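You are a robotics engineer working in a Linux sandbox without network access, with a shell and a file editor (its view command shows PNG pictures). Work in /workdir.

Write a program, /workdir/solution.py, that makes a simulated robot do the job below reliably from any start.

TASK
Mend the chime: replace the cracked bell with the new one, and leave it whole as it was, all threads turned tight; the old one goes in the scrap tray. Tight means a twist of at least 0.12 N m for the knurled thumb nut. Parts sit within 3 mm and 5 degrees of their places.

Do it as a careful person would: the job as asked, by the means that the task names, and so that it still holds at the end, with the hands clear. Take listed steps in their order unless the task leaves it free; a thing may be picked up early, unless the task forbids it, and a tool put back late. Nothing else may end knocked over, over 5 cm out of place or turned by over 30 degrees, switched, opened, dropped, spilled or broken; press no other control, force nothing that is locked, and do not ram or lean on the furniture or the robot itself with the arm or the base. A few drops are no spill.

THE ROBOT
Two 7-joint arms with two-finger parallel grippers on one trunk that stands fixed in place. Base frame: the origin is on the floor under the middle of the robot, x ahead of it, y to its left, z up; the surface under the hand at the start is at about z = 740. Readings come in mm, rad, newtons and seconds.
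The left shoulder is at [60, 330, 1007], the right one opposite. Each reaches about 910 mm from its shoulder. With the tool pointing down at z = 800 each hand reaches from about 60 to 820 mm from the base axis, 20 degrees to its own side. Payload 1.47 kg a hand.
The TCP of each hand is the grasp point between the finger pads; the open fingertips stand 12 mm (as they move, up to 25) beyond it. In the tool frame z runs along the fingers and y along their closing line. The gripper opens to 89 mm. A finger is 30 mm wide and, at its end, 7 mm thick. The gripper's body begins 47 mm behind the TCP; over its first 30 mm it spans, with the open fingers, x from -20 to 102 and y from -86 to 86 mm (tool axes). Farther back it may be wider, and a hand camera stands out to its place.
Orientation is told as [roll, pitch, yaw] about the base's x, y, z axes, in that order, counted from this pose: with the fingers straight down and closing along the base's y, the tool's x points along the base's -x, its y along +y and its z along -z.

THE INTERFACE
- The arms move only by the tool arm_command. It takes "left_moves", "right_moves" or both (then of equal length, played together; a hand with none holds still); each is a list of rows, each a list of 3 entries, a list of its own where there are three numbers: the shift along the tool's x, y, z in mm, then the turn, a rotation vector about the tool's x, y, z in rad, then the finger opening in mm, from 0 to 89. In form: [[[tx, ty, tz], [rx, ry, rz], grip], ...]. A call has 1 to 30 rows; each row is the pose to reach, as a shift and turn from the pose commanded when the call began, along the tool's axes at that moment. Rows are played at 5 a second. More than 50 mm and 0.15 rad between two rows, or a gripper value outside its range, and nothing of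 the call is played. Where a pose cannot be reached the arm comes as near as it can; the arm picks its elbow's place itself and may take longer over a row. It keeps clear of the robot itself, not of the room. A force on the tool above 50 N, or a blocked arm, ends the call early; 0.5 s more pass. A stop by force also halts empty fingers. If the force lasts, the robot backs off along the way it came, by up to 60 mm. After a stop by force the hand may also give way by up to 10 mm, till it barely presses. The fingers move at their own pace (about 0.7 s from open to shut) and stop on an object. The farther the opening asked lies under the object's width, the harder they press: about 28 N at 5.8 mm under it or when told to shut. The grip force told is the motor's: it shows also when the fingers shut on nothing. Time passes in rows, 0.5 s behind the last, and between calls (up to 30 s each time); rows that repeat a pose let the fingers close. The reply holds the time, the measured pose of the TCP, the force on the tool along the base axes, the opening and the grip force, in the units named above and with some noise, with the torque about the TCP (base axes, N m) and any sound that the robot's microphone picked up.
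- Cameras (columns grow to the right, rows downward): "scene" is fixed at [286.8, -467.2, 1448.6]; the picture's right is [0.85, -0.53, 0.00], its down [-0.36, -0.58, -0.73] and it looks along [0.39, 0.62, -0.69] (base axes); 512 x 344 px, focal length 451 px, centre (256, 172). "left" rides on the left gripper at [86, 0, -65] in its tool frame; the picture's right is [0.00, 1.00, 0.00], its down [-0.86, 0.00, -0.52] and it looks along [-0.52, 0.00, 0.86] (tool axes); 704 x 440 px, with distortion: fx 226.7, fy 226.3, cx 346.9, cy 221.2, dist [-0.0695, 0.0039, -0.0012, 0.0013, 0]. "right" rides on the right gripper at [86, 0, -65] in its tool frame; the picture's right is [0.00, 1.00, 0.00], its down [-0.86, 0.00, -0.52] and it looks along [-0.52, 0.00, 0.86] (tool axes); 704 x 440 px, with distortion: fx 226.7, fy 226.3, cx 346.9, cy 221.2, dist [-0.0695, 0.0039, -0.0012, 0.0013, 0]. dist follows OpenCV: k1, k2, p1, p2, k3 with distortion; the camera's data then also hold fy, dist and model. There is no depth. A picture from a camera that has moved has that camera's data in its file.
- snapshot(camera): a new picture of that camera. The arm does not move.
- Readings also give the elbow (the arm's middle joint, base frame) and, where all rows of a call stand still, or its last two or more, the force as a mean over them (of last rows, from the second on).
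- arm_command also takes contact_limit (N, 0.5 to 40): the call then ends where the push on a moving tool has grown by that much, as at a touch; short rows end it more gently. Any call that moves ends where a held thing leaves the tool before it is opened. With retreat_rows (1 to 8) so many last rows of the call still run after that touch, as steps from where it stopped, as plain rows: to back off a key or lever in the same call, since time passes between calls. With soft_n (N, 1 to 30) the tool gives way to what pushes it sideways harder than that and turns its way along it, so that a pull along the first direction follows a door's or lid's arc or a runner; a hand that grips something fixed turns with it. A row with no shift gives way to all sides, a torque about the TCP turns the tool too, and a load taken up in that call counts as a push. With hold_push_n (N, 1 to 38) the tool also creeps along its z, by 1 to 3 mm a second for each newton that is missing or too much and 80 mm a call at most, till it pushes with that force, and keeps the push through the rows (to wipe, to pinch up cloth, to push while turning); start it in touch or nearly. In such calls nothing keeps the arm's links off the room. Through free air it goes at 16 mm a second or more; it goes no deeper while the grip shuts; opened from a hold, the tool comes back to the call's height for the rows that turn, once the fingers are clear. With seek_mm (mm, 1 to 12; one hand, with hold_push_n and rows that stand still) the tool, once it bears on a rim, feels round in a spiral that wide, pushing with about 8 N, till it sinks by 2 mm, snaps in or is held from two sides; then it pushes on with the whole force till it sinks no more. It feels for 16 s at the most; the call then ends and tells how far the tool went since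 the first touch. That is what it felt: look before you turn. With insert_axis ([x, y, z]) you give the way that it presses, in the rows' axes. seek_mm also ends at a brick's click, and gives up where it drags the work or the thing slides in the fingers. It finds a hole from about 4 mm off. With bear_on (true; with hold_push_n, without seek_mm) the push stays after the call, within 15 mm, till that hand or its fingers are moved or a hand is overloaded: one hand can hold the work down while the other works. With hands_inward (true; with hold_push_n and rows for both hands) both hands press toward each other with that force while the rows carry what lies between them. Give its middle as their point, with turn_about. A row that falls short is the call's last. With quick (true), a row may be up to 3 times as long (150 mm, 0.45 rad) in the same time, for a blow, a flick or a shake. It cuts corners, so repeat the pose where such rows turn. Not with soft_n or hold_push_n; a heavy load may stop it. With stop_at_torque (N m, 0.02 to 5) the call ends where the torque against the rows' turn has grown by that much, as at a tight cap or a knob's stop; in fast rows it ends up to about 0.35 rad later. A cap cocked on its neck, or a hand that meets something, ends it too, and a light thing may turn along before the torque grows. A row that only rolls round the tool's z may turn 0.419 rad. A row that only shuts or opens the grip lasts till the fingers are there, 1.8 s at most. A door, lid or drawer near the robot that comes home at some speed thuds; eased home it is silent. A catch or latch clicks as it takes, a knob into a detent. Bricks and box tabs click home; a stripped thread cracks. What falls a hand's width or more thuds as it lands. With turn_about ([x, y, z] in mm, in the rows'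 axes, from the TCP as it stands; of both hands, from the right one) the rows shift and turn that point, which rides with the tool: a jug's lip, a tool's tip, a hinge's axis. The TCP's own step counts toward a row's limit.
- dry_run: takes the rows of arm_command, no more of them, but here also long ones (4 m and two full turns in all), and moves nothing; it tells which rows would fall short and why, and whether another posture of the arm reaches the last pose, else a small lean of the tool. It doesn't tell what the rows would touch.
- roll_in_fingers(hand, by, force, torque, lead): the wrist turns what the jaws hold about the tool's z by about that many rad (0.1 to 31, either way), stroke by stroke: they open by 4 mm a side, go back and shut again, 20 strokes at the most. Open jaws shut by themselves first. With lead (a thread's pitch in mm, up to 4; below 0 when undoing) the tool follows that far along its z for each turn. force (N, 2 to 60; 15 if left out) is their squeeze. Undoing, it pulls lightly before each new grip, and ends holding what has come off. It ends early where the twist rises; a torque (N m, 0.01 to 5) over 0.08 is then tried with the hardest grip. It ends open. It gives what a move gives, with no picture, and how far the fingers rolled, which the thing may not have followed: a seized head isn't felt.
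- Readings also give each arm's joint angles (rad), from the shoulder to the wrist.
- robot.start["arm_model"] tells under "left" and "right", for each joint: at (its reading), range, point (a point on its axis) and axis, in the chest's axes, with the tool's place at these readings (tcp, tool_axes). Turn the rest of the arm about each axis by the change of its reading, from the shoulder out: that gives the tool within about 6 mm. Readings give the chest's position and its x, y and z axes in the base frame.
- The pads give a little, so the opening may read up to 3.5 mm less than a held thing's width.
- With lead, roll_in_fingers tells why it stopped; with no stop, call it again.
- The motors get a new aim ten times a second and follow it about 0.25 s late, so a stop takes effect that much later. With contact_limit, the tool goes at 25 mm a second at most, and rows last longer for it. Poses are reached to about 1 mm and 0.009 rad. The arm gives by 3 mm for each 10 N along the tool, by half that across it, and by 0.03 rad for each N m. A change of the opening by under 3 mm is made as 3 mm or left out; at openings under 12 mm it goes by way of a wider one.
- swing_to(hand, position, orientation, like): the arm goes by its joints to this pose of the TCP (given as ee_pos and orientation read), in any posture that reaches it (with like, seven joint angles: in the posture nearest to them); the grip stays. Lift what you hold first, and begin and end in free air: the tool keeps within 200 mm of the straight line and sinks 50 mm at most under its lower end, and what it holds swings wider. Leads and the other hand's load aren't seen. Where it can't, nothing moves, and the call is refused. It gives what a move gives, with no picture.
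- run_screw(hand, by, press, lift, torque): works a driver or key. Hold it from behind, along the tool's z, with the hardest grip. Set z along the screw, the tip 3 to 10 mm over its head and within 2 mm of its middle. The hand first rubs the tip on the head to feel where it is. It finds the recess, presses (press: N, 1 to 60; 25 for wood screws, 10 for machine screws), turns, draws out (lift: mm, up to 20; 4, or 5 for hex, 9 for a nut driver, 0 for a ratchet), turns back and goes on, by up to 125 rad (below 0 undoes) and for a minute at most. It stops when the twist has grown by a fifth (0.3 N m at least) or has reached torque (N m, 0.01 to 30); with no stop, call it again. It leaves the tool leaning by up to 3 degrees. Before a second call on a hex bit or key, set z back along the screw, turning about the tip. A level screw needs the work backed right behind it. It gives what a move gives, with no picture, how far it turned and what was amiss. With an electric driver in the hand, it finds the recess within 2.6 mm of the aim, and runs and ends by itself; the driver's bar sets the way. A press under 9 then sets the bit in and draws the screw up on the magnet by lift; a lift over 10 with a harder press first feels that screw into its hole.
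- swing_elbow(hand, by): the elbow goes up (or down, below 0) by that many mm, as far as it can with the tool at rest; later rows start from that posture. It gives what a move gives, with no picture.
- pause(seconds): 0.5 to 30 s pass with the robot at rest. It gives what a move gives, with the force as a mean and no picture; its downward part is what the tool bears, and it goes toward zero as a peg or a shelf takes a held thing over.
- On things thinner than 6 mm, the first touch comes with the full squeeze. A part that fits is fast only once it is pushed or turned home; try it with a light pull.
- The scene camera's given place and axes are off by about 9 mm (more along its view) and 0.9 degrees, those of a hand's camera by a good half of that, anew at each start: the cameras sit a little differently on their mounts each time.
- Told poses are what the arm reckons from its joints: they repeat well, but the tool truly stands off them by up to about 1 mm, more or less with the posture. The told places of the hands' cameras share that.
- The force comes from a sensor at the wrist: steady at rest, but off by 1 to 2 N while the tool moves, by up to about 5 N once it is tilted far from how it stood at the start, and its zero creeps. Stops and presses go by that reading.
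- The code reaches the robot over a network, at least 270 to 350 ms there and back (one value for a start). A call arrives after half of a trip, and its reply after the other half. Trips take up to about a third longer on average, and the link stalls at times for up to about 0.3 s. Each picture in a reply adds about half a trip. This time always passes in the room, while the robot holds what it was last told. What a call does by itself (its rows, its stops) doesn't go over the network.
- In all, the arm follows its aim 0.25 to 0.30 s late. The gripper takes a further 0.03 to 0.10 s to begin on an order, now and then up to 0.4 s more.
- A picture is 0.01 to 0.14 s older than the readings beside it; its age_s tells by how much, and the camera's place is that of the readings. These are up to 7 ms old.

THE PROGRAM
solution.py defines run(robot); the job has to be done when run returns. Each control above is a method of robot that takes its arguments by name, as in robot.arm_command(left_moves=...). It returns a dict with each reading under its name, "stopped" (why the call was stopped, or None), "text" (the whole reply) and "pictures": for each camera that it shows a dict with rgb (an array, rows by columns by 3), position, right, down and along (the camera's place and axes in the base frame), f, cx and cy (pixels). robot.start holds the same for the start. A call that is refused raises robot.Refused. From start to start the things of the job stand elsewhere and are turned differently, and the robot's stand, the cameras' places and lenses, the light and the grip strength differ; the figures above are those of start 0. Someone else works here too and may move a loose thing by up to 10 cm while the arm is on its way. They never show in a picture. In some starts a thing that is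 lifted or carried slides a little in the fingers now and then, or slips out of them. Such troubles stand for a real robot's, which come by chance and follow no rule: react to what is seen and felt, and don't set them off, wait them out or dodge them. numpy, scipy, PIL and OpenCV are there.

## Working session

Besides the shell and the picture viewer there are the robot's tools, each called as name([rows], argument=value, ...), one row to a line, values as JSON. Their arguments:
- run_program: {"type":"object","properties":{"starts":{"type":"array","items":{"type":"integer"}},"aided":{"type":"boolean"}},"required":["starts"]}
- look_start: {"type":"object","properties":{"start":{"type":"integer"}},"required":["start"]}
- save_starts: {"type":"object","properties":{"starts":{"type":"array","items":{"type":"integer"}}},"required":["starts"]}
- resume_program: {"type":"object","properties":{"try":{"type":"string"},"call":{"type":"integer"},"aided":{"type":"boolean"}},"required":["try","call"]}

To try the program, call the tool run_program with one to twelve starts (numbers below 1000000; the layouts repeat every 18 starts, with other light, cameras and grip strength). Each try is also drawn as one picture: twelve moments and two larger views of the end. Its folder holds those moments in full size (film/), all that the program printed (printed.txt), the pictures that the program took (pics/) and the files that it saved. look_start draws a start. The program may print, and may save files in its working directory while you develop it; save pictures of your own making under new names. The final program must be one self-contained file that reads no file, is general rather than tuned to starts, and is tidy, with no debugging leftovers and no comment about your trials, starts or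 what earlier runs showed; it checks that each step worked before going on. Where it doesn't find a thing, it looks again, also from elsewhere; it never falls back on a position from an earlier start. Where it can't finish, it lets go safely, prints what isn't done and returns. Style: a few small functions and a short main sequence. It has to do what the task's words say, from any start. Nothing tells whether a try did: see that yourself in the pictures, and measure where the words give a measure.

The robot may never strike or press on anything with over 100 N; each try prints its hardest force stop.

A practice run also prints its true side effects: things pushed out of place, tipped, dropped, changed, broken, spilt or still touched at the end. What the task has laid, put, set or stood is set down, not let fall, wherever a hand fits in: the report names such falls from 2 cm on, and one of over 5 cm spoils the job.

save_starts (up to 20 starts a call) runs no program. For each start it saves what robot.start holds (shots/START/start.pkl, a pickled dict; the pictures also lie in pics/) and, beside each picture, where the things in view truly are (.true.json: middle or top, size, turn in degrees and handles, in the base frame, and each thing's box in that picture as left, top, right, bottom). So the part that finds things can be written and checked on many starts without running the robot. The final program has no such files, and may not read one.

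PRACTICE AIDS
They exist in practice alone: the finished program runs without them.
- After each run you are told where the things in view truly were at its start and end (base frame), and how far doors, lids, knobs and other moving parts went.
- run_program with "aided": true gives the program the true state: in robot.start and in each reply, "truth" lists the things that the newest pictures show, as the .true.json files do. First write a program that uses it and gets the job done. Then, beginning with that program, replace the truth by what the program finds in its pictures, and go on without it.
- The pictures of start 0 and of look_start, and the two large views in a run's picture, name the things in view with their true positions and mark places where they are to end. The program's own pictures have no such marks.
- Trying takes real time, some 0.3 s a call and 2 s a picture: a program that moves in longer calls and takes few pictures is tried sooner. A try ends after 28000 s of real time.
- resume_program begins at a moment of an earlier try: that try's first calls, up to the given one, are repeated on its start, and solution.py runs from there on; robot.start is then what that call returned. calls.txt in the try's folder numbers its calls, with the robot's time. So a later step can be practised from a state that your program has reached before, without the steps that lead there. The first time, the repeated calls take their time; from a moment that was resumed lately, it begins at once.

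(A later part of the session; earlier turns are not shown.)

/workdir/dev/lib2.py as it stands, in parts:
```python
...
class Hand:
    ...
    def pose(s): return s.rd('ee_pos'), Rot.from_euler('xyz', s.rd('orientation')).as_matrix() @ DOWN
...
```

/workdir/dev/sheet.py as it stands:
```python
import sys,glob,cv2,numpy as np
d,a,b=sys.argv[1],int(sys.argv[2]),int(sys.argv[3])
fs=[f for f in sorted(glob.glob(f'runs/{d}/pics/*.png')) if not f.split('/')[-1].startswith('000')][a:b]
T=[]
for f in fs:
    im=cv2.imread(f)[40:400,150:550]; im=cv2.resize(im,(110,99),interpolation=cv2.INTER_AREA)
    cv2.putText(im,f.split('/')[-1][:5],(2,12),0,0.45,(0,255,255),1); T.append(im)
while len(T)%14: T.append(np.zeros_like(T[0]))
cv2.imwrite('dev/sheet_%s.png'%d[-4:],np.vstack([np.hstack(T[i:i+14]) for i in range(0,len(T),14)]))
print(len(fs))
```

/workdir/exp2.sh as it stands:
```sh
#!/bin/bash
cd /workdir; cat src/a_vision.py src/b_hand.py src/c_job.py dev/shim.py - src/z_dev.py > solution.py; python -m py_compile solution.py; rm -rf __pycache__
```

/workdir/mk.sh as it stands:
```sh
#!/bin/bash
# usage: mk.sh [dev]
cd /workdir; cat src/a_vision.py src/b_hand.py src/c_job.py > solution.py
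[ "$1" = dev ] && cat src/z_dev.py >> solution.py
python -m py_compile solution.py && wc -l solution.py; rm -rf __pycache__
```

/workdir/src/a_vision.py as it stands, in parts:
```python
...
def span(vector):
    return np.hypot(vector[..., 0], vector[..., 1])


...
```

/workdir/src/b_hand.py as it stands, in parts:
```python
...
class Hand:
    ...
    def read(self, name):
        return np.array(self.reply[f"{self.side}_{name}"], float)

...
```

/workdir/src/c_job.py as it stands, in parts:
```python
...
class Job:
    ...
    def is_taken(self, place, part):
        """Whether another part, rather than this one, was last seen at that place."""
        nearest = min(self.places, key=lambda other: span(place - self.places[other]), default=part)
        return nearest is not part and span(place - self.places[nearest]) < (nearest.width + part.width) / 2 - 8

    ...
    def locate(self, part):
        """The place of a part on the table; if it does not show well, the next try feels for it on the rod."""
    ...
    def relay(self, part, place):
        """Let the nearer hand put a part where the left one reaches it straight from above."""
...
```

```bash
cd /workdir; cat src/c_job.py; cat src/z_dev.py; cat dev/e_res.py
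```

```text
# ---------------------------------------------------------------- the job

LOOKOUTS = np.array([[600, 120, 1025], [520, -80, 1025], [500, 220, 1025]])
RIGHT_HOME = np.array([560, -520, 1035])
# Shifts from the stand. The parking spots lie so that no part is carried over another.
PARKING = {NUT: [-65, 230, 0], COLLET: [-100, 172, 0], SMALL_BELL: [-122, 78, 0], SPACER: [-48, 130, 0]}
LEFT_HOME = [-100, 220, 295]
MIDWAY = [-115, -70, 0]
MEETING = [-85, -230, 240]
ROUNDS = [([-60, 60, 0], 0), ([-80, -110, 0], 0), ([0, 0, 0], 1.6), ([0, 0, 0], 3.2), ([0, 0, 0], 4.8)]
CLEAR = ROD_TOP + 13
SURE = 1.6  # the score of a part that shows beyond doubt


class Job:
    def __init__(self, robot):
        self.left, self.right = Hand(robot, "left"), Hand(robot, "right")
        self.right_rest = self.right.place
        self.setbacks = Mishap, robot.Refused
        self.stand = self.tray = None
        self.stacked = [OLD_BELL, SPACER, SMALL_BELL, COLLET, NUT]
        self.places = {}
        self.tried, self.bumps = [], []  # since the last good grip: places tried, and yaws at which a finger bumped

    def solids(self):
        return [part.body + part.seat * UP for part in self.stacked[::-1]] + STAND

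    def hover(self, hand, place, height=CLEAR, extra=0.0, opening=None):
        """Rise above the rod's top, cross over to place, and take that height above the table."""
        if hand.place[2] < self.stand[2] + CLEAR - 3:
            hand.to_height(self.stand[2] + CLEAR, step=25)
        hand.move(np.r_[place[:2], self.stand[2] + height], hand.easy_yaw(place, extra), opening, NO_LEAN)

    def withdraw(self, hand):
        hand.swing(RIGHT_HOME if hand is self.right else self.stand + LEFT_HOME)

    # Finding things

    def calibrate(self, hand, views, shift, stations, spread):
        """Look at the stand from several (height, turn) stations; fit its place and the camera's mount."""
        for height, extra in stations:
            self.hover(hand, self.stand + shift, height, extra, opening=89)
            views.append(hand.look())
        seen_at = [find_near(view, self.solids(), self.stand).place for view in views]
        found = fit(views, self.solids(), self.stand, spread, mount=4, reaches=(6, 6, 4, 3, 2, 2), seen_at=seen_at)
        if found.match < 0.65:
            raise Mishap("the views of the stand do not agree")
        self.stand, hand.mount = found.place, found.mount

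    def find_stand(self):
        hand = self.left
        table = 740 if self.stand is None else self.stand[2]
        for lookout in LOOKOUTS:
            hand.swing(lookout)
            view = hand.look()
            fits = [find_near(view, self.solids(), np.r_[blob[:2], table])
                    for blob, _ in blobs(view, lookout, table + np.array([30, 55, 80]), "yellow", 66)]
            if fits and (best := max(fits, key=lambda found: found.match)).match > 0.5:
                self.stand = best.place
                return view
        raise Mishap("the stand is not to be seen")

    def survey(self):
        """Find the stand and its height, calibrate the left camera on it, and note the tray and the new bell."""
        hand = self.left
        views = [self.find_stand()]
        self.calibrate(hand, views, 0, [(230, 0), (190, 4.7), (180, 3.1), (180, 1.6), (ROD_TOP, 0)], [10, 10, 5])
        hand.move(self.stand + (ROD_TOP + 20) * UP)
        hand.move(opening=15)
        if hand.to_height(self.stand[2] + ROD_TOP - 15, step=0.7, contact_limit=2):
            raise Mishap("the nut is not where it was seen")
        found = fit(views, self.solids(), np.r_[self.stand[:2], hand.place[2] - ROD_TOP], [3, 3, 0], mount=4)
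        self.stand, hand.mount = found.place, found.mount
        self.tray = tray_in(views[0], self.stand)
        for pose in self.candidates(views[0], NEW_BELL):
            if pose.score > SURE:
                self.places[NEW_BELL] = pose.place

    def over_stand(self, opening=None):
        """The view from above the rod, after following the stand if it has been moved."""
        for _ in range(4):
            self.hover(self.left, self.stand, opening=opening)
            view = self.left.look()
            found = fit([view], self.solids(), self.stand, [3, 3, 0])
            if found.match < 0.6:
                self.find_stand()
            elif span(found.place - self.stand) > 1:
                self.stand = found.place
            else:
                return view
        raise Mishap("the stand does not keep its place")

    def search(self, last):
        """Views from above the last known place of a thing, then from all round the stand."""
        hand = self.left
        stations = [(self.stand + shift, 260, extra) for shift, extra in ROUNDS]
        if last is not None and hand.slack(last + CLEAR * UP) > -60:
            stations.insert(0, (last, CLEAR, 0))
        for place, height, extra in stations:
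            self.hover(hand, place, height, extra)
            yield hand.look()

    def over_tray(self):
        for _ in range(4):
            trays = (tray_in(view, self.stand) for view in self.search(self.tray))
            self.tray = next((tray for tray in trays if tray is not None), None)
            if self.tray is not None and span(self.tray - self.left.place) < 10:
                return
        raise Mishap("the scrap tray is not to be seen")

    def is_taken(self, place, part):
        """Whether another part, rather than this one, was last seen at that place."""
        nearest = min(self.places, key=lambda other: span(place - self.places[other]), default=part)
        return nearest is not part and span(place - self.places[nearest]) < (nearest.width + part.width) / 2 - 8

    def candidates(self, view, part):
        """The poses within reach in which the view shows something like the part on the table."""
        stack = self.stand + np.concatenate([ring(6, ROD_TOP), *self.solids()])
        for blob, score in blobs(view, self.stand, [self.stand[2] + 0.6 * part.height], part.cue, part.width):
            in_reach = max(self.left.slack(blob), self.right.slack(blob)) > -105
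            in_tray = self.tray is not None and span(blob - self.tray) < 60
            if score > 0.9 and in_reach and not in_tray and not view.hides(stack, blob):
                pose = sight(view, part, np.r_[blob[:2], self.stand[2]], 10)
                yield pose._replace(score=pose.score + score / 2 - 0.6 * self.is_taken(blob, part))

    def locate(self, part):
        """The place of a part on the table; if it does not show well, the next try feels for it on the rod."""
        def worth(pose):
            return pose.score - 0.25 * sum(span(pose.place - tried) < 15 for tried in self.tried)

        best = on_rod = Pose(self.stand, UP, SURE - 0.15)
        for view in self.search(self.places.get(part)):
            best = max([best, *self.candidates(view, part)], key=worth)
            if worth(best) > SURE:
                break
        self.tried.append(best.place)
        if best is on_rod:
            self.stacked.append(part)
            raise Mishap(f"the {part.name} is not to be seen")
        self.places[part] = best.place
        return best.place

    # Taking

    def grasp_yaw(self, hand, part, place, top):
        """The turn of the wrist that keeps the gripper off the stack and the fingers over bare table."""
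        cells, cues = hand.look().chart(place, place[2])
        footprint = np.array([[x - hand.point[0], side * (part.width / 2 + y), 0]
                              for x in range(-16, 17, 8) for y in (10, 17) for side in (-1, 1)])

        def cost(extra):
            yaw = hand.easy_yaw(place, extra)
            axes = turn(yaw * UP)
            ahead, aside, _ = (self.stand - place) @ axes
            gap = np.hypot(max(ahead - 35, -115 - ahead, 0), max(abs(aside) - 86, 0))
            blocked = np.sum(~cues["bare"][tuple(np.int32(axes[:2] @ footprint.T / CELL + len(cells) / 2))])
            bumped = np.sum(np.cos(np.array(self.bumps) - yaw) ** 8)
            return max(45 - gap, 0) + 1.5 * blocked + 15 * bumped + 8 * abs(axes[:, 1] @ top) + abs(extra)

        squared = (hand.sign * (bearing(top) - hand.easy_yaw(place)) + 0.2) % (np.pi / 2)
        return min(np.arange(0, 5.7, 0.2) - 0.2 if top[2] else np.arange(squared, 5.7, np.pi / 2) - 0.2, key=cost)

    def lower_to(self, hand, part, place, height):
        """Lower the open fingers beside the part until their lowest corner is at that height above place."""
        dip = np.abs(hand.axes[2, :2]) @ [15, part.width / 2 + 15]
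        if not hand.move(place + (height + dip * (dip > 1)) * UP, step=5, contact_limit=6):
            self.bumps.append(hand.yaw)
            raise Mishap(f"the hand met something at the {part.name}")

    def descend(self, hand, part, place, top):
        """Come down to just above a part, seeing on the way that it is still there and how it rests."""
        off_middle = not top[2] or span(place - self.stand) < 74
        hand.point = fingertips(part.width) + [10 * off_middle, 0, 0]
        self.hover(hand, place, opening=part.width + 16)
        self.hover(hand, place, extra=self.grasp_yaw(hand, part, place, top))
        for height in (90, 35):
            self.lower_to(hand, part, place, height)
            place, top, score = sight(hand.look(), part, place, 8)
            if score < 0.42:
                raise Mishap(f"the {part.name} is no longer there")
        return place, top

    def pick_up(self, hand, part, place):
        """Take a part from the table, and tell the direction of its top."""
        place, top = self.descend(hand, part, place, UP)
        if not top[2]:
            place, top = self.descend(hand, part, place, top)
        self.lower_to(hand, part, place, 10 if top[2] < 0 else 1)
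        place, _, score = try_pose(hand.look(), part, top, place, 8)
        if score < 0.25:
            raise Mishap(f"the {part.name} is no longer there")
        hand.settle(np.r_[place[:2], hand.place[2]], tries=2)
        by_ends = abs(hand.axes[:, 1] @ top) > 0.7
        hand.shut_on(part, NUT_HUB if part is NUT and top[2] < 0 else part.height if by_ends else part.width, place)
        self.tried, self.bumps = [], []
        return top

    def relay(self, part, place):
        """Let the nearer hand put a part where the left one reaches it straight from above."""
        hand = max(self.left, self.right, key=lambda hand: hand.slack(place))
        if hand is self.right:
            self.withdraw(self.left)
            if not hand.mount.any():
                self.calibrate(hand, [], [-90, -40, 0], [(260, 0), (180, 0), (180, 1)], [0, 0, 0])
        self.pick_up(hand, part, place)
        self.let_go()

    def turn_over(self, part):
        """Pass a part that lay upside down to the right hand, which takes it by its top and stands it."""
        left, right, meeting = self.left, self.right, self.stand + MEETING
        underside, quarter = meeting + [0, part.height, 0], np.array([np.pi / 2, 0, 0])
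        left.swing(self.stand + [-105, -20, MEETING[2]])
        left.move(meeting, np.pi, lean=-quarter)
        right.point = fingertips(part.width) - (1 if part.hollow else 6.5) * UP
        try:
            right.move(underside - [0, 60, 0], -np.pi / 2, part.width + 16, quarter)
            if not right.move(underside, step=5, contact_limit=6):
                raise Mishap("the hands met")
            right.shut_on(part, part.width, underside)
            left.release()
        finally:
            left.move(meeting + [0, 50, 0])
        self.withdraw(left)
        self.let_go()

    def fetch(self, part):
        """Take a part from the table, after bringing it into reach and righting it if need be."""
        hand = self.left
        for _ in range(5):
            place = self.locate(part)
            if hand.slack(place + 40 * UP) < 10:
                self.relay(part, place)
                continue
            top = self.pick_up(hand, part, place)
            if top[2] > 0 or part is OLD_BELL:
                return hand.note_hold()
            if top[2]:
                self.turn_over(part)
            else:
                self.park(hand, MIDWAY, tip=1.15 if hand.grip == part.width else 0)
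        raise Mishap(f"the {part.name} does not come to stand upright")

    def lift_off(self, part):
        """Take the top part off the rod; if it is not there, the next try looks for it on the table."""
        hand = self.left
        hand.point = fingertips(part.width)
        self.over_stand(opening=part.width + 16)
        seat = self.stand + part.seat * UP
        self.stacked.pop()
        self.lower_to(hand, part, seat, 1)
        hand.settle(seat + UP, tries=2)
        hand.shut_on(part, part.width, seat)
        self.tried, self.bumps = [], []
        if part is NUT:
            self.unscrew()
        hand.note_hold()
        if not hand.to_height(self.stand[2] + CLEAR, step=5, contact_limit=10):
            hand.release()
            self.stacked.append(part)
            raise Mishap(f"the {part.name} sticks on the rod")

    def unscrew(self):
        hand = self.left
        hand.release()
        for _ in range(10):
            if "come off" in hand.roll(by=-31, lead=-1):
                return hand.shut_on(NUT, NUT.width, hand.place)
            hand.settle(np.r_[self.stand[:2], hand.place[2]], tries=2)
        raise Mishap("the nut does not come off")

    def take_from_tray(self, part):
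        """If the part has slipped into the tray, draw it clear of the walls with the fingertips and grip it again."""
        hand = self.left
        hand.point = fingertips(24)
        for _ in range(5):
            self.over_tray()
            place, _, score = sight(hand.look(), part, self.tray, 40)
            if score < 0.6:
                return False
            if span(place - self.tray) < 6:
                self.pick_up(hand, part, place)
                return True
            hand.move(place + 35 * UP, opening=24)
            hand.to_height(place[2], step=1.5, contact_limit=3)
            hand.to_height(hand.place[2] - 1.5)
            hand.move(hand.place + 1.3 * (self.tray - place), step=4)
        raise Mishap(f"the {part.name} does not come away from the tray's wall")

    def take(self, part):
        if part in self.stacked:
            self.lift_off(part)
        else:
            self.fetch(part)
        self.places.pop(part, None)

    # Putting

    def set_down(self, hand, place, tip=0.0):
        """Lower the held part until it bears; tip leans the hand over first, to stand a part that lay on its side."""
        part = hand.load
        hand.move(place + (40 if tip else 20) * UP, lean=tip * level(hand.yaw + np.pi / 2))
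        if hand.to_height(place[2] - 8, step=1.2, contact_limit=3):
            raise Mishap(f"the {part.name} found nothing to stand on")
        hand.release()
        hand.to_height(place[2] + 45)
        self.places[part] = place
        if sight(hand.look(), part, place, 15).score < 0.42:
            raise Mishap(f"the {part.name} is not where it was put")

    def park(self, hand, shift, tip=0.0):
        """Put the held part on bare table near that shift from the stand, well back from the table's edge."""
        wish = self.stand + shift
        self.hover(hand, wish)
        cells, cues = hand.look().chart(wish, wish[2])
        room = distance_transform_edt(cues["bare"]) * CELL - hand.load.width / 2
        cramped = np.maximum(30 + 20 * tip - room, 0) + np.maximum(135 - span(cells - self.stand), 0)
        cost = span((cells - wish) * [1.5, 1, 0]) + 10 * cramped + 1000 * (self.left.slack(cells + 40 * UP) < 20)
        spot = cells.reshape(-1, 3)[np.argmin(cost)]
        self.hover(hand, spot, extra=2.7 if tip else 0)
        self.set_down(hand, spot, tip)

    def thread_on(self, part):
        """Feel the held part onto the rod and lower it until it bears."""
        hand = self.left
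        hand.check_hold(self.over_stand())
        entry = self.stand + (ROD_TOP - part.hollow) * UP
        hand.settle(entry + 3 * UP, tries=3)
        hand.check_hold(hand.look())
        if not hand.to_height(entry[2] - 4.5, step=0.6, contact_limit=2.5):
            hand.feel_for_hole()
        if hand.place[2] > entry[2] - 3.5:
            raise Mishap(f"the {part.name} does not go over the rod")
        seat = self.stand[2] + part.seat + (6.5 if part is NUT else 0)
        for _ in range(4):
            if hand.place[2] < seat + 1.5:
                self.stacked.append(part)
                return hand.release()
            hand.to_height(seat - 5, step=2, contact_limit=3, soft_n=1.5)
            hand.follow(hand.reply)
        raise Mishap(f"the {part.name} does not come down to its seat")

    def tighten(self):
        hand = self.left
        for _ in range(10):
            hand.settle(np.r_[self.stand[:2], max(hand.place[2] - 1, self.stand[2] + NUT.seat + 1)], tries=2)
            if "rose to the torque" in hand.roll(by=31, lead=1, torque=0.2):
                return
        raise Mishap("the nut does not get tight")

    def check_seated(self, part):
        view, seat = self.over_stand(opening=part.width + 16), self.stand + part.seat * UP
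        found = fit([view], [part.body], seat, [0.3, 0.3, 3], tilt=0.05, reaches=(4, 3, 2, 2))
        if found.match < 0.5 or abs(found.place[2] - seat[2]) > 2:
            raise Mishap(f"the {part.name} does not sit in its place")

    # Steps

    def take_off(self, part):
        self.take(part)
        self.park(self.left, PARKING[part])

    def scrap(self, part):
        if part in self.stacked or not self.take_from_tray(part):
            self.take(part)
            self.over_tray()
        self.set_down(self.left, self.tray)

    def put_on(self, part):
        self.take(part)
        self.thread_on(part)
        if part is NUT:
            self.tighten()
        self.check_seated(part)

    def stand_clear(self):
        self.withdraw(self.left)
        self.right.swing(self.right_rest)

    def let_go(self):
        """Put whatever is still held on the table, and note where a lost part was last felt."""
        for hand, shift in ((self.right, MIDWAY), (self.left, PARKING.get(self.left.load, MIDWAY))):
            if hand.load and hand.holds():
                self.park(hand, shift)
            elif hand.load:
                self.places[hand.load] = np.r_[hand.place[:2], self.stand[2]]
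                hand.release()
            if hand is self.right and span(hand.place - RIGHT_HOME) > 20:
                self.withdraw(hand)

    def insist(self, step, *arguments):
        """Do a step; after a setback, empty the hands and begin it anew."""
        for tries_left in reversed(range(15)):
            try:
                self.let_go()
                return step(*arguments)
            except self.setbacks:
                if not tries_left:
                    raise


def run(robot):
    job = Job(robot)
    todo = ([("take off", job.take_off, part) for part in (NUT, COLLET, SMALL_BELL, SPACER)]
            + [("scrap", job.scrap, OLD_BELL)]
            + [("put on", job.put_on, part) for part in (NEW_BELL, SPACER, SMALL_BELL, COLLET, NUT)])
    try:
        job.insist(job.survey)
        while todo:
            job.insist(*todo[0][1:])
            del todo[0]
    except job.setbacks as reason:
        print(f"Gave up: {reason}. Not done:", ", ".join(f"{verb} the {part.name}" for verb, _, part in todo))
    if job.stand is not None:
        with suppress(*job.setbacks):
            job.insist(job.stand_clear)


# ---- development wrapper (not part of the final program)
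import pickle as _pk, traceback as _tb, sys as _sys
_log = open('log.txt', 'w', buffering=1); _S = dict(t=0, n=0, call=0, last=None, hands=[])
np.set_printoptions(precision=2, suppress=True, linewidth=200)
def _say(*a): print(f"[{_S['call']}|{_S['t']:.0f}]", *a, file=_log)
def _where(): return '>'.join(f.name for f in _tb.extract_stack() if f.name not in ('run', 'call', 'wrap', '_where', 'insist', '<module>', '<lambda>', '<genexpr>', '__init__') and 'solution' in f.filename)
class _Proxy:
    def __init__(s, r): s.r, s.start, s.Refused = r, r.start, r.Refused
    def __getattr__(s, name):
        def call(**kw):
            r = getattr(s.r, name)(**kw); _S['call'] += 1
            if name == 'snapshot':
                _S['n'] += 1; _pk.dump(dict(r, reading=_S['last'], mount=[h.mount for h in _S['hands']], point=[h.point for h in _S['hands']]), open(f"s{_S['n']:03d}_{(['x', 'x'] + _where().split('>'))[-2]}.pkl", 'wb')); _say('pic', _S['n'], _where(), *[f"{t['name'][:9]}{[round(c) for c in t['centre']]}t{t['tilt']}" for t in r.get('truth', []) if 'centre' in t and t['centre'][2] < 770 and 'tray' not in t['name'] and t['centre'][1] > -330])
                return r
            _S['t'], _S['last'] = r['time'], {k: v for k, v in r.items() if k != 'pictures'}
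            side = 'right' if 'right_moves' in kw or kw.get('hand') == 'right' else 'left'
            extra = [l.replace("; the commanded pose now lies on the row's line, as far along as the tool got", '').replace('the force on the tool changed by as much as was asked', 'touch') for l in r['text'].split('\n') if not l.startswith(('left_', 'right_', 'chest', 'time', 'left joints', 'right joints'))]
            F = np.array(r[side+'_wrist_force'])
            if name != 'pause' or extra: _say('mv', side[0], _where(), np.array(r[side+'_ee_pos']), np.array(r[side+'_orientation']), 'F', F, 'w', r[side+'_width'], 'gf', r[side+'_gripper_force'], 'el', round(r[side+'_elbow'][1]), *extra)
            return r
        return call
_mi = Mishap.__init__
def _minit(s, *a): _mi(s, *a); _say('MISHAP', _where(), *a); print(f"[{_S['call']}|{_S['t']:.0f}] mishap:", *a)
Mishap.__init__ = _minit
_fit = fit
def fit(views, solids, place, spread, *a, **k):
    o = _fit(views, solids, place, spread, *a, **k)
    if not _S.get('quiet'): _say('fit', _where().rsplit('>', 1)[0], o.place, 'd', o.place-place, f'tilt {o.tilt:.1f} m {o.match:.2f}', f"c {o.contrast:.2f}", *([o.mount*[1,1,1,57,57,57]] if k.get('mount') else []))
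    return o
_lp = Hand.load_pose
def _load_pose(s, view):
    o = _lp(s, view); _say('HOLD', s.load.name, 'point', s.point, *[f'{f.place} t{f.tilt:.1f} m{f.match:.2f}' for f in o]); return o
Hand.load_pose = _load_pose
_ji = Job.__init__
def _jinit(s, r): _ji(s, r); _S['hands'] = s.left, s.right
Job.__init__ = _jinit
_sight = sight
def sight(*a):
    _S['quiet'] = True; o = _sight(*a); _S['quiet'] = False; _say('sight', _where().rsplit('>', 1)[0], a[1].name, o.place, o.top, f'{o.score:.2f}'); return o
_run = run
def run(robot):
    _run(_Proxy(robot))
def run(robot):
    t = robot.start['time']; robot = Shim(robot); job = Job(robot); h = job.left
    if t > 600:
        job.stand = np.array([670.58, -9.68, 739.96]); h.mount = np.array([2.99, -2.15, -7.11, -.34 / 57, .23 / 57, .18 / 57])
        job.stacked = [NEW_BELL, SPACER, SMALL_BELL]; P = {NUT: (600, 120), COLLET: (600, 180)}
        todo = [(job.put_on, p) for p in (COLLET,)]
    else:
        job.stand = np.array([620.05, 39.81, 739.76]); h.mount = np.array([2.19, -6.97, 1.48, -.38 / 57, .26 / 57, -.41 / 57])
        job.stacked = [OLD_BELL]; P = {NUT: (550, 169), COLLET: (550, 230), SMALL_BELL: (507, 112), NEW_BELL: (462, -96), SPACER: (550, 170)}
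        todo = [(job.take_off, SPACER)]
    job.places = {k: np.array([*v, job.stand[2]]) for k, v in P.items()}; job.tray = job.stand + [60, 220, 4]
    try:
        for step, part in todo: job.insist(step, part)
    except Mishap as e: print('failed', e)
    job.withdraw(h)
```

```bash
cd /workdir; cat dev/lg.sh; ls runs | tail -5; ls runs/046_start1023 | head -80; W=190 dev/lg.sh 046_start1023 0 400 'MISHAP\|sight\|pic\|touch' | head -120
```

```text
#!/bin/bash
# usage: lg.sh run from to [grep-pattern]
awk -F'[][|]' -v a=$2 -v b=$3 '$2>=a && $2<=b' /workdir/runs/$1/log.txt | grep -E "${4:-.}" | sed -E 's/ hardest press of base, trunk or arm so far: ([0-9]+) N/ HP\1/; s/ stops so far: [0-9]+, the hardest at ([0-9]+) N/ ST\1/; s/(put_on|take_off|scrap)>take>//; s/>(to_height>)?move / /; s/stopped in row ([0-9]+) \([a-z ]+\)/row\1/; s/ +/ /g; s/\[ /[/g; s/; the commanded pose is now the measured one//; s/>_minit//' | cut -c1-${W:-190}
043_start1028
044_start1016
044_start1023
045_start1016
046_start1023
calls.txt
film
film.png
log.txt
pics
printed.txt
s001_x.pkl
s002_x.pkl
s003_search.pkl
s004_search.pkl
s005_search.pkl
s006_search.pkl
s007_search.pkl
s008_search.pkl
s009_over_stand.pkl
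s010_search.pkl
s011_search.pkl
s012_search.pkl
s013_search.pkl
s014_search.pkl
s015_search.pkl
s016_grasp_yaw.pkl
s017_descend.pkl
s018_descend.pkl
s019_grasp_yaw.pkl
s020_descend.pkl
s021_descend.pkl
s022_search.pkl
s023_search.pkl
s024_search.pkl
s025_search.pkl
s026_search.pkl
s027_search.pkl
s028_grasp_yaw.pkl
s029_descend.pkl
s030_descend.pkl
s031_search.pkl
s032_search.pkl
s033_search.pkl
s034_search.pkl
s035_search.pkl
s036_search.pkl
s037_over_stand.pkl
s038_search.pkl
s039_search.pkl
s040_search.pkl
s041_search.pkl
s042_search.pkl
s043_search.pkl
s044_grasp_yaw.pkl
s045_descend.pkl
s046_search.pkl
s047_search.pkl
s048_search.pkl
s049_search.pkl
s050_search.pkl
s051_search.pkl
s052_grasp_yaw.pkl
s053_descend.pkl
s054_descend.pkl
s055_search.pkl
s056_search.pkl
s057_search.pkl
s058_search.pkl
s059_search.pkl
s060_search.pkl
s061_over_stand.pkl
s062_search.pkl
s063_search.pkl
s064_search.pkl
s065_search.pkl
s066_search.pkl
s067_search.pkl
s068_grasp_yaw.pkl
s069_descend.pkl
s070_search.pkl
s071_search.pkl
s072_search.pkl
s073_search.pkl
s074_search.pkl
```

```bash
cd /workdir; W=200 dev/lg.sh 046_start1023 0 400 'MISHAP|sight|touch' | head -70; python dev/sheet.py 046_start1023 1 30; ls dev/sheet*
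```

```text
[6|366] sight fetch>locate>candidates spacer [523.69 99.23 739.76] [0. 0. 1.] 0.65
[6|366] sight fetch>locate>candidates spacer [454.64 -111.15 739.76] [-0.7 0.72 0. ] 0.56
[6|366] sight fetch>locate>candidates spacer [475. -76.25 739.76] [-0.76 0.66 0. ] 0.49
[6|366] sight fetch>locate>candidates spacer [498.4 119.13 739.76] [-0.71 0.71 0. ] 0.54
[6|366] sight fetch>locate>candidates spacer [511.1 115.28 739.76] [-0.71 0.7 0. ] 0.47
[6|366] sight fetch>locate>candidates spacer [502.96 111.8 739.76] [0.62 0.78 0. ] 0.64
[6|366] sight fetch>locate>candidates spacer [460.98 -71.74 739.76] [-0.99 0.15 0. ] 0.50
[9|370] sight fetch>locate>candidates spacer [522.58 97.23 739.76] [0. 0. 1.] 0.76
[9|370] sight fetch>locate>candidates spacer [455.7 -106.4 739.76] [0.4 0.92 0. ] 0.70
[9|370] sight fetch>locate>candidates spacer [509.14 116.78 739.76] [-0.68 0.73 0. ] 0.54
[9|370] sight fetch>locate>candidates spacer [457.93 -75.06 739.76] [0.95 0.32 0. ] 0.67
[9|370] sight fetch>locate>candidates spacer [499.15 120.54 739.76] [-0.38 0.93 0. ] 0.52
[9|370] sight fetch>locate>candidates spacer [502.49 105.22 739.76] [-0.03 1. 0. ] 0.58
[12|375] sight fetch>locate>candidates spacer [525.21 87.74 739.76] [0.92 0.39 0. ] 0.73
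[12|375] sight fetch>locate>candidates spacer [513.34 120.68 739.76] [0.29 0.96 0. ] 0.56
[12|375] sight fetch>locate>candidates spacer [463.56 -107.83 739.76] [0.45 0.89 0. ] 0.55
[12|375] sight fetch>locate>candidates spacer [454.27 -85.41 739.76] [-0.32 0.95 0. ] 0.58
[12|375] sight fetch>locate>candidates spacer [477.05 -93.52 739.76] [0.95 0.3 0. ] 0.61
[12|375] sight fetch>locate>candidates spacer [500.48 106.28 739.76] [-0.43 0.9 0. ] 0.58
[15|382] sight fetch>locate>candidates spacer [527.28 86.55 739.76] [0.92 0.38 0. ] 0.69
[15|382] sight fetch>locate>candidates spacer [505.36 122.16 739.76] [-0.72 0.7 0. ] 0.61
[15|382] sight fetch>locate>candidates spacer [464.72 -105.3 739.76] [0.68 0.73 0. ] 0.60
[15|382] sight fetch>locate>candidates spacer [454.28 -81.99 739.76] [0.96 0.28 0. ] 0.55
[18|387] sight fetch>locate>candidates spacer [527.58 88.15 739.76] [0.93 0.38 0. ] 0.75
[18|387] sight fetch>locate>candidates spacer [499.51 123.79 739.76] [0.72 0.69 0. ] 0.67
[18|387] sight fetch>locate>candidates spacer [476.35 -93.51 739.76] [-0.3 0.95 0. ] 0.70
[21|393] sight fetch>locate>candidates spacer [527.28 87.99 739.76] [0.91 0.41 0. ] 0.73
[21|393] sight fetch>locate>candidates spacer [505.81 113.27 739.76] [0. 0. 1.] 0.71
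[21|393] sight fetch>locate>candidates spacer [503.28 103.31 739.76] [-0.68 0.73 0. ] 0.58
[21|393] sight fetch>locate>candidates spacer [461.6 -109.38 739.76] [-0.38 0.92 0. ] 0.66
[21|393] sight fetch>locate>candidates spacer [504.34 122.09 739.76] [-0.43 0.9 0. ] 0.46
[21|393] sight fetch>locate>candidates spacer [469.75 -74.41 739.76] [-0.96 0.29 0. ] 0.70
[21|393] MISHAP fetch>locate the spacer is not to be seen
[32|416] MISHAP lift_off>shut_on the fingers missed the spacer
[36|421] sight fetch>locate>candidates spacer [523.52 99. 739.76] [0. 0. 1.] 0.70
[36|421] sight fetch>locate>candidates spacer [468.08 -101.05 739.76] [-0.12 0.99 0. ] 0.51
[36|421] sight fetch>locate>candidates spacer [508.15 116.43 739.76] [0.8 0.6 0. ] 0.54
[36|421] sight fetch>locate>candidates spacer [458.91 -73.12 739.76] [0.96 0.29 0. ] 0.54
[36|421] sight fetch>locate>candidates spacer [502.7 113.28 739.76] [0.86 0.51 0. ] 0.53
[36|421] sight fetch>locate>candidates spacer [458.91 -73.12 739.76] [0.96 0.29 0. ] 0.54
[36|421] sight fetch>locate>candidates spacer [503.26 108.25 739.76] [-0.73 0.69 0. ] 0.58
[39|425] sight fetch>locate>candidates spacer [522.45 97.14 739.76] [0. 0. 1.] 0.88
[39|425] sight fetch>locate>candidates spacer [455.52 -106.31 739.76] [0.38 0.92 0. ] 0.67
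[39|425] sight fetch>locate>candidates spacer [512.39 112.42 739.76] [0.3 0.95 0. ] 0.54
[39|425] sight fetch>locate>candidates spacer [497.83 120.97 739.76] [-0.67 0.74 0. ] 0.62
[39|425] sight fetch>locate>candidates spacer [457.72 -75.33 739.76] [0.95 0.32 0. ] 0.72
[39|425] sight fetch>locate>candidates spacer [457.72 -75.33 739.76] [0.95 0.32 0. ] 0.72
[39|425] sight fetch>locate>candidates spacer [503.93 105.1 739.76] [-0.33 0.94 0. ] 0.61
[42|430] sight fetch>locate>candidates spacer [525.29 88.46 739.76] [0.98 0.21 0. ] 0.73
[42|430] sight fetch>locate>candidates spacer [515.47 118.94 739.76] [0.67 0.74 0. ] 0.53
[42|430] sight fetch>locate>candidates spacer [459.77 -107.06 739.76] [0.77 0.64 0. ] 0.55
[42|430] sight fetch>locate>candidates spacer [454.88 -85.36 739.76] [-0.33 0.94 0. ] 0.66
[42|430] sight fetch>locate>candidates spacer [467.12 -94. 739.76] [-0.11 0.99 0. ] 0.53
[42|430] sight fetch>locate>candidates spacer [501.38 99.19 739.76] [0.47 0.88 0. ] 0.57
[45|437] sight fetch>locate>candidates spacer [524.17 91.22 739.76] [0. 0. 1.] 0.63
[45|437] sight fetch>locate>candidates spacer [497.07 114.51 739.76] [-0.71 0.7 0. ] 0.69
[45|437] sight fetch>locate>candidates spacer [464.74 -105.03 739.76] [0.7 0.72 0. ] 0.51
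[45|437] sight fetch>locate>candidates spacer [460.16 -83.66 739.76] [-0.46 0.89 0. ] 0.59
[48|443] sight fetch>locate>candidates spacer [527.39 88.09 739.76] [0.92 0.38 0. ] 0.75
[48|443] sight fetch>locate>candidates spacer [499.23 124.16 739.76] [0.73 0.68 0. ] 0.67
[51|448] sight fetch>locate>candidates spacer [524.43 90.53 739.76] [-0.42 0.91 0. ] 0.53
[51|448] sight fetch>locate>candidates spacer [502.2 102.85 739.76] [-0.4 0.92 0. ] 0.57
[51|448] sight fetch>locate>candidates spacer [506.06 113.57 739.76] [0. 0. 1.] 0.63
[51|448] sight fetch>locate>candidates spacer [460.9 -112.13 739.76] [1. 0.01 0. ] 0.71
[51|448] sight fetch>locate>candidates spacer [463.02 -73.62 739.76] [1. 0.01 0. ] 0.76
[51|448] sight fetch>locate>candidates spacer [505.19 122.3 739.76] [-0.4 0.92 0. ] 0.40
[51|448] sight fetch>locate>candidates spacer [473.67 -89.2 739.76] [-0.69 0.73 0. ] 0.62
[60|468] sight fetch>pick_up>descend spacer [526.61 87.97 739.76] [0.91 0.42 0. ] 0.67
[63|474] sight fetch>pick_up>descend spacer [525.86 88.06 739.76] [0.94 0.34 0. ] 0.60
[71|486] sight fetch>pick_up>descend spacer [526.09 88.1 739.76] [0.93 0.37 0. ] 0.61
29
dev/sheet.png
dev/sheet.py
dev/sheet_1003.png
dev/sheet_1004.png
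dev/sheet_1005.png
dev/sheet_1007.png
dev/sheet_1016.png
dev/sheet_1023.png
dev/sheet_1026.png
```

View /workdir/dev/sheet_1023.png

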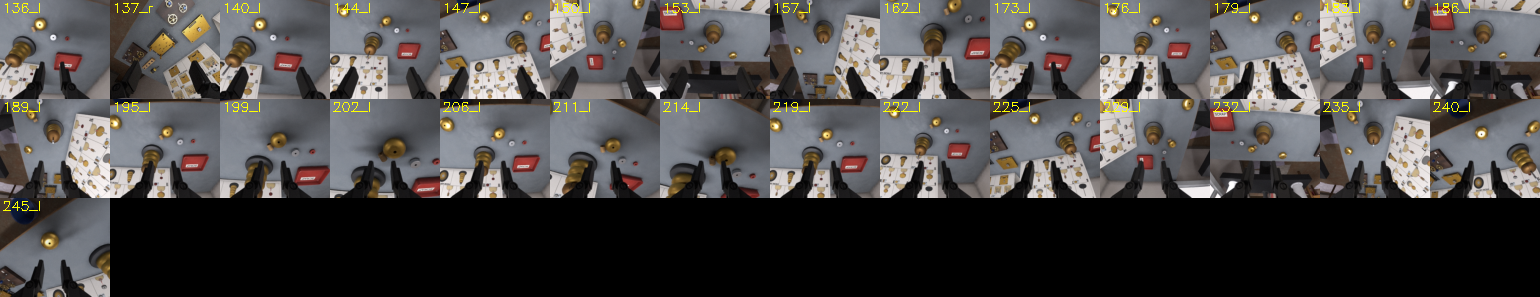

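```bash
cd /workdir; W=220 dev/lg.sh 046_start1023 52 80 ; W=200 dev/lg.sh 046_start1023 80 400 'MISHAP|touch' 
```

```text
[52|454] mv l fetch>pick_up>descend>hover [573.6 67. 983.5] [-0.01 0. 2.49] F [0.1 -0.4 0.8] w 31.8 gf 0.0 el 271
[53|458] mv l fetch>pick_up>descend>hover [526.7 93.8 942.9] [0. -0. 0.21] F [0.5 -0.3 0.9] w 31.8 gf 0.1 el 300
[54|460] mv l fetch>pick_up>descend>hover [522.7 96.8 937.7] [0. -0. -0.02] F [0.3 -0.3 0.5] w 31.8 gf 0.0 el 302
[56|461] pic 16 fetch>pick_up>descend>grasp_yaw>look new bell[462, -96, 751]t0 boxwood s[527, 88, 747]t90 smallest [506, 113, 749]t0 red fibre[550, 230, 744]t0 knurled t[550, 169, 746]t0
[57|463] mv l fetch>pick_up>descend>hover [522.7 96.7 937.8] [0. -0. -0.02] F [0.2 -0.3 0.6] w 31.8 gf 0.0 el 302
[58|467] mv l fetch>pick_up>descend>lower_to [522.1 96.7 855.4] [0. -0. -0.02] F [0. -0.5 0.9] w 31.8 gf 0.0 el 299
[60|468] pic 17 fetch>pick_up>descend>look new bell[462, -96, 751]t0 boxwood s[527, 88, 747]t90 smallest [506, 113, 749]t0 red fibre[550, 230, 744]t0 knurled t[550, 169, 746]t0
[60|468] sight fetch>pick_up>descend spacer [526.61 87.97 739.76] [0.91 0.42 0. ] 0.67
[61|472] mv l fetch>pick_up>descend>lower_to [526.8 87.9 800.5] [0. -0. -0.02] F [0.1 -0.2 0.6] w 31.8 gf 0.2 el 292
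[63|474] pic 18 fetch>pick_up>descend>look new bell[462, -96, 751]t0 boxwood s[527, 88, 747]t90 smallest [506, 113, 749]t0 red fibre[550, 230, 744]t0 knurled t[550, 169, 746]t0
[63|474] sight fetch>pick_up>descend spacer [525.86 88.06 739.76] [0.94 0.34 0. ] 0.60
[64|476] mv l fetch>pick_up>descend>hover [526.5 87. 938.4] [0. 0. -0.02] F [0.3 -0.3 0.6] w 31.8 gf 0.1 el 300
[65|478] mv l fetch>pick_up>descend>hover [515.6 88.1 937.8] [0. 0. -0.03] F [0.4 -0.2 0.8] w 31.8 gf 0.0 el 301
[67|479] pic 19 fetch>pick_up>descend>grasp_yaw>look new bell[462, -96, 751]t0 boxwood s[527, 88, 747]t90 smallest [506, 113, 749]t0 red fibre[550, 230, 744]t0 knurled t[550, 169, 746]t0
[68|481] mv l fetch>pick_up>descend>hover [516.8 84.1 937.9] [0. 0. 0.35] F [0.1 -0.5 0.5] w 31.8 gf 0.0 el 298
[69|485] mv l fetch>pick_up>descend>lower_to [515.8 84.4 854.8] [0. 0. 0.35] F [0.2 -0.5 0.8] w 31.8 gf 0.1 el 294
[71|486] pic 20 fetch>pick_up>descend>look new bell[462, -96, 751]t0 boxwood s[527, 88, 747]t90 smallest [506, 113, 749]t0 red fibre[550, 230, 744]t0 knurled t[550, 169, 746]t0
[71|486] sight fetch>pick_up>descend spacer [526.09 88.1 739.76] [0.93 0.37 0. ] 0.61
[72|490] mv l fetch>pick_up>descend>lower_to [516.3 84.7 800.5] [0. 0. 0.34] F [0. -0.3 0.7] w 31.8 gf 0.2 el 289
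[74|492] pic 21 fetch>pick_up>descend>look new bell[462, -96, 751]t0 boxwood s[527, 88, 747]t90 smallest [506, 113, 749]t0 red fibre[550, 230, 744]t0 knurled t[550, 169, 746]t0
[74|492] sight fetch>pick_up>descend spacer [525.6 87.91 739.76] [0.94 0.33 0. ] 0.62
[75|494] mv l fetch>pick_up>lower_to [516.5 84.6 783.6] [0. 0. 0.35] F [0.1 -0.1 1.7] w 31.8 gf 0.4 el 287 row5: touch
[75|494] MISHAP fetch>pick_up>lower_to the hand met something at the spacer
[76|496] mv l fetch>locate>search>hover [515.5 85.1 938.1] [0. -0. 0.34] F [0.2 -0.5 0.6] w 31.8 gf 0.0 el 300
[77|498] mv l fetch>locate>search>hover [511.6 97.2 937.7] [0. -0. -0.02] F [0.1 -0.3 0.6] w 31.8 gf 0.1 el 303
[79|500] pic 22 fetch>locate>search>look new bell[462, -96, 751]t0 boxwood s[527, 88, 747]t90 smallest [507, 113, 749]t0 red fibre[550, 230, 744]t0 knurled t[550, 169, 746]t0
[79|500] sight fetch>locate>candidates spacer [525.88 88.25 739.76] [0.91 0.41 0. ] 0.74
[79|500] sight fetch>locate>candidates spacer [466.76 -97.47 739.76] [-0.39 0.92 0. ] 0.77
[79|500] sight fetch>locate>candidates spacer [500.2 101.24 739.76] [0.43 0.9 0. ] 0.57
[79|500] sight fetch>locate>candidates spacer [505.39 113.49 739.76] [0. 0. 1.] 0.71
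[79|500] sight fetch>locate>candidates spacer [457.06 -73.98 739.76] [0.96 0.27 0. ] 0.63
[79|500] sight fetch>locate>candidates spacer [505.38 113.65 739.76] [0. 0. 1.] 0.64
[80|502] mv l fetch>locate>search>hover [548.6 99.4 1024.5] [-0. -0.01 0.02] F [0.2 -0.2 0.2] w 31.8 gf 0.1 el 303
[107|555] mv l fetch>pick_up>lower_to [462.9 -100.1 785. ] [0. -0.01 -0.54] F [0. 0. 1.4] w 31.8 gf 0.1 el 220 row6: touch
[107|555] MISHAP fetch>pick_up>lower_to the hand met something at the spacer
[126|588] MISHAP fetch>locate the spacer is not to be seen
[136|610] MISHAP lift_off>shut_on the fingers missed the spacer
[164|667] MISHAP fetch>pick_up>descend the spacer is no longer there
[197|738] MISHAP fetch>pick_up>descend the spacer is no longer there
[218|779] MISHAP fetch>locate the spacer is not to be seen
[228|801] MISHAP lift_off>shut_on the fingers missed the spacer
[256|856] MISHAP fetch>pick_up>descend the spacer is no longer there
[284|915] MISHAP fetch>pick_up>descend the spacer is no longer there
[333|1024] mv l fetch>pick_up>lower_to [524.5 97.5 783.6] [-0. 0. -1.2] F [0.2 -0.2 1.5] w 31.8 gf 0.2 el 218 row6: touch
[333|1024] MISHAP fetch>pick_up>lower_to the hand met something at the spacer
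[367|1096] mv l fetch>pick_up>lower_to [464.1 -97.6 785.1] [0. 0. 1.25] F [0.3 -0.1 1.8] w 31.8 gf 0.6 el 171 row6: touch
[367|1096] MISHAP fetch>pick_up>lower_to the hand met something at the spacer
[399|1159] mv l fetch>pick_up>lower_to [506.8 112.1 781.6] [0. -0.01 0. ] F [0.6 0.1 1.4] w 31.8 gf 0.5 el 249 row6: touch
[399|1159] MISHAP fetch>pick_up>lower_to the hand met something at the spacer
```

```bash
cd /workdir; python - <<'E'
p='src/c_job.py'; s=open(p).read()
s=s.replace('''                yield pose._replace(score=pose.score + score / 2 - 0.6 * self.is_taken(blob, part))
''','''                taken = self.is_taken(blob, part) or self.is_taken(pose.place, part)
                yield pose._replace(score=pose.score + score / 2 - 0.6 * taken)
''')
s=s.replace('''    def candidates(self, view, part):''','''    def crowding(self, place, part):
        """The wider parts that were last seen too close to that place for a finger to get in between."""
        return [other for other, seen in self.places.items()
                if other.width > part.width and span(place - seen) < (other.width + part.width) / 2 + 15]

    def candidates(self, view, part):''')
s=s.replace('''        """Let the nearer hand put a part where the left one reaches it straight from above."""''','''        """Let the nearer hand put a part on free table that the left one reaches straight from above."""''')
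s=s.replace('''        """Take a part from the table, after bringing it into reach and righting it if need be."""
        hand = self.left
        for _ in range(5):
            place = self.locate(part)
''','''        """Take a part from the table, after making room, bringing it into reach and righting it if need be."""
        hand = self.left
        for _ in range(5):
            place = self.locate(part)
            for other in self.crowding(place, part):
                self.relay(other, self.places.pop(other))
''')
open(p,'w').write(s)
E
./exp2.sh < dev/e_res.py; grep -n "def fetch" -A22 src/c_job.py
```

```text
234:    def fetch(self, part):
235-        """Take a part from the table, after making room, bringing it into reach and righting it if need be."""
236-        hand = self.left
237-        for _ in range(5):
238-            place = self.locate(part)
239-            for other in self.crowding(place, part):
240-                self.relay(other, self.places.pop(other))
241-            if hand.slack(place + 40 * UP) < 10:
242-                self.relay(part, place)
243-                continue
244-            top = self.pick_up(hand, part, place)
245-            if top[2] > 0 or part is OLD_BELL:
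246-                return hand.note_hold()
247-            if top[2]:
248-                self.turn_over(part)
249-            else:
250-                self.park(hand, MIDWAY, tip=1.15 if hand.grip == part.width else 0)
251-        raise Mishap(f"the {part.name} does not come to stand upright")
252-
253-    def lift_off(self, part):
254-        """Take the top part off the rod; if it is not there, the next try looks for it on the table."""
255-        hand = self.left
256-        hand.point = fingertips(part.width)
```

resume_program(try="043_start1023", call=114, aided=true)

```text
start 1023: the program ran to its end; ended at 725 s after 205 calls; force stops 0; side effects: none; picture: runs/047_start1023/film.png
truly, at the start (base frame, mm): largest bell middle [620.0, 40.0, 773.0], turned -90.0 degrees; second largest bell middle [620.0, 40.0, 797.0], turned -90.0 degrees; middle bell middle [620.0, 40.0, 821.0], turned -90.0 degrees; new bell middle [462.0, -96.0, 751.0], turned -26.0 degrees; smallest bell middle [620.0, 40.0, 869.0], turned -90.0 degrees; red fibre collet middle [620.0, 40.0, 883.0], turned -90.0 degrees; knurled thumb nut middle [620.0, 40.0, 893.0], turned -90.0 degrees; cracked bell middle [620.0, 40.0, 845.0], turned -90.0 degrees; scrap top [680.0, 260.0, 744.0], turned -90.0 degrees; fly arbor middle [493.0, -348.0, 777.0], turned -90.0 degrees; bell stand middle [620.0, 40.0, 820.0], turned -90.0 degrees; scrap tray middle [680.0, 260.0, 752.0], turned -90.0 degrees
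truly, at the end (base frame, mm): largest bell middle [620.0, 40.0, 773.0], turned -90.0 degrees; second largest bell middle [620.0, 40.0, 797.0], turned -90.0 degrees; boxwood spacer middle [576.0, 278.0, 750.0], turned 15.0 degrees; smallest bell middle [483.0, 140.0, 749.0], turned -74.0 degrees; red fibre collet middle [550.0, 230.0, 744.0], turned -74.0 degrees; knurled thumb nut middle [550.0, 169.0, 746.0], turned 100.0 degrees; great wheel middle [555.0, -453.0, 777.0], turned -90.0 degrees; warning wheel middle [493.0, -418.0, 777.0], turned -90.0 degrees; pin wheel middle [555.0, -383.0, 777.0], turned -90.0 degrees; front plate with pillars middle [620.0, -610.0, 782.0], turned -90.0 degrees; fly arbor middle [493.0, -348.0, 777.0], turned -90.0 degrees; strike train block middle [525.0, -405.0, 748.0], turned -90.0 degrees; scrap tray middle [680.0, 260.0, 752.0], turned -90.0 degrees; back plate middle [700.0, -395.0, 764.0], turned -90.0 degrees; back plate rest middle [700.0, -395.0, 747.0], turned -90.0 degrees; great wheel middle [555.0, -767.0, 777.0], turned -90.0 degrees
[21|393] mishap: the spacer is not to be seen
[32|416] mishap: the fingers missed the spacer
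```

```bash
cd /workdir; ./mk.sh dev
```

```text
919 solution.py
```

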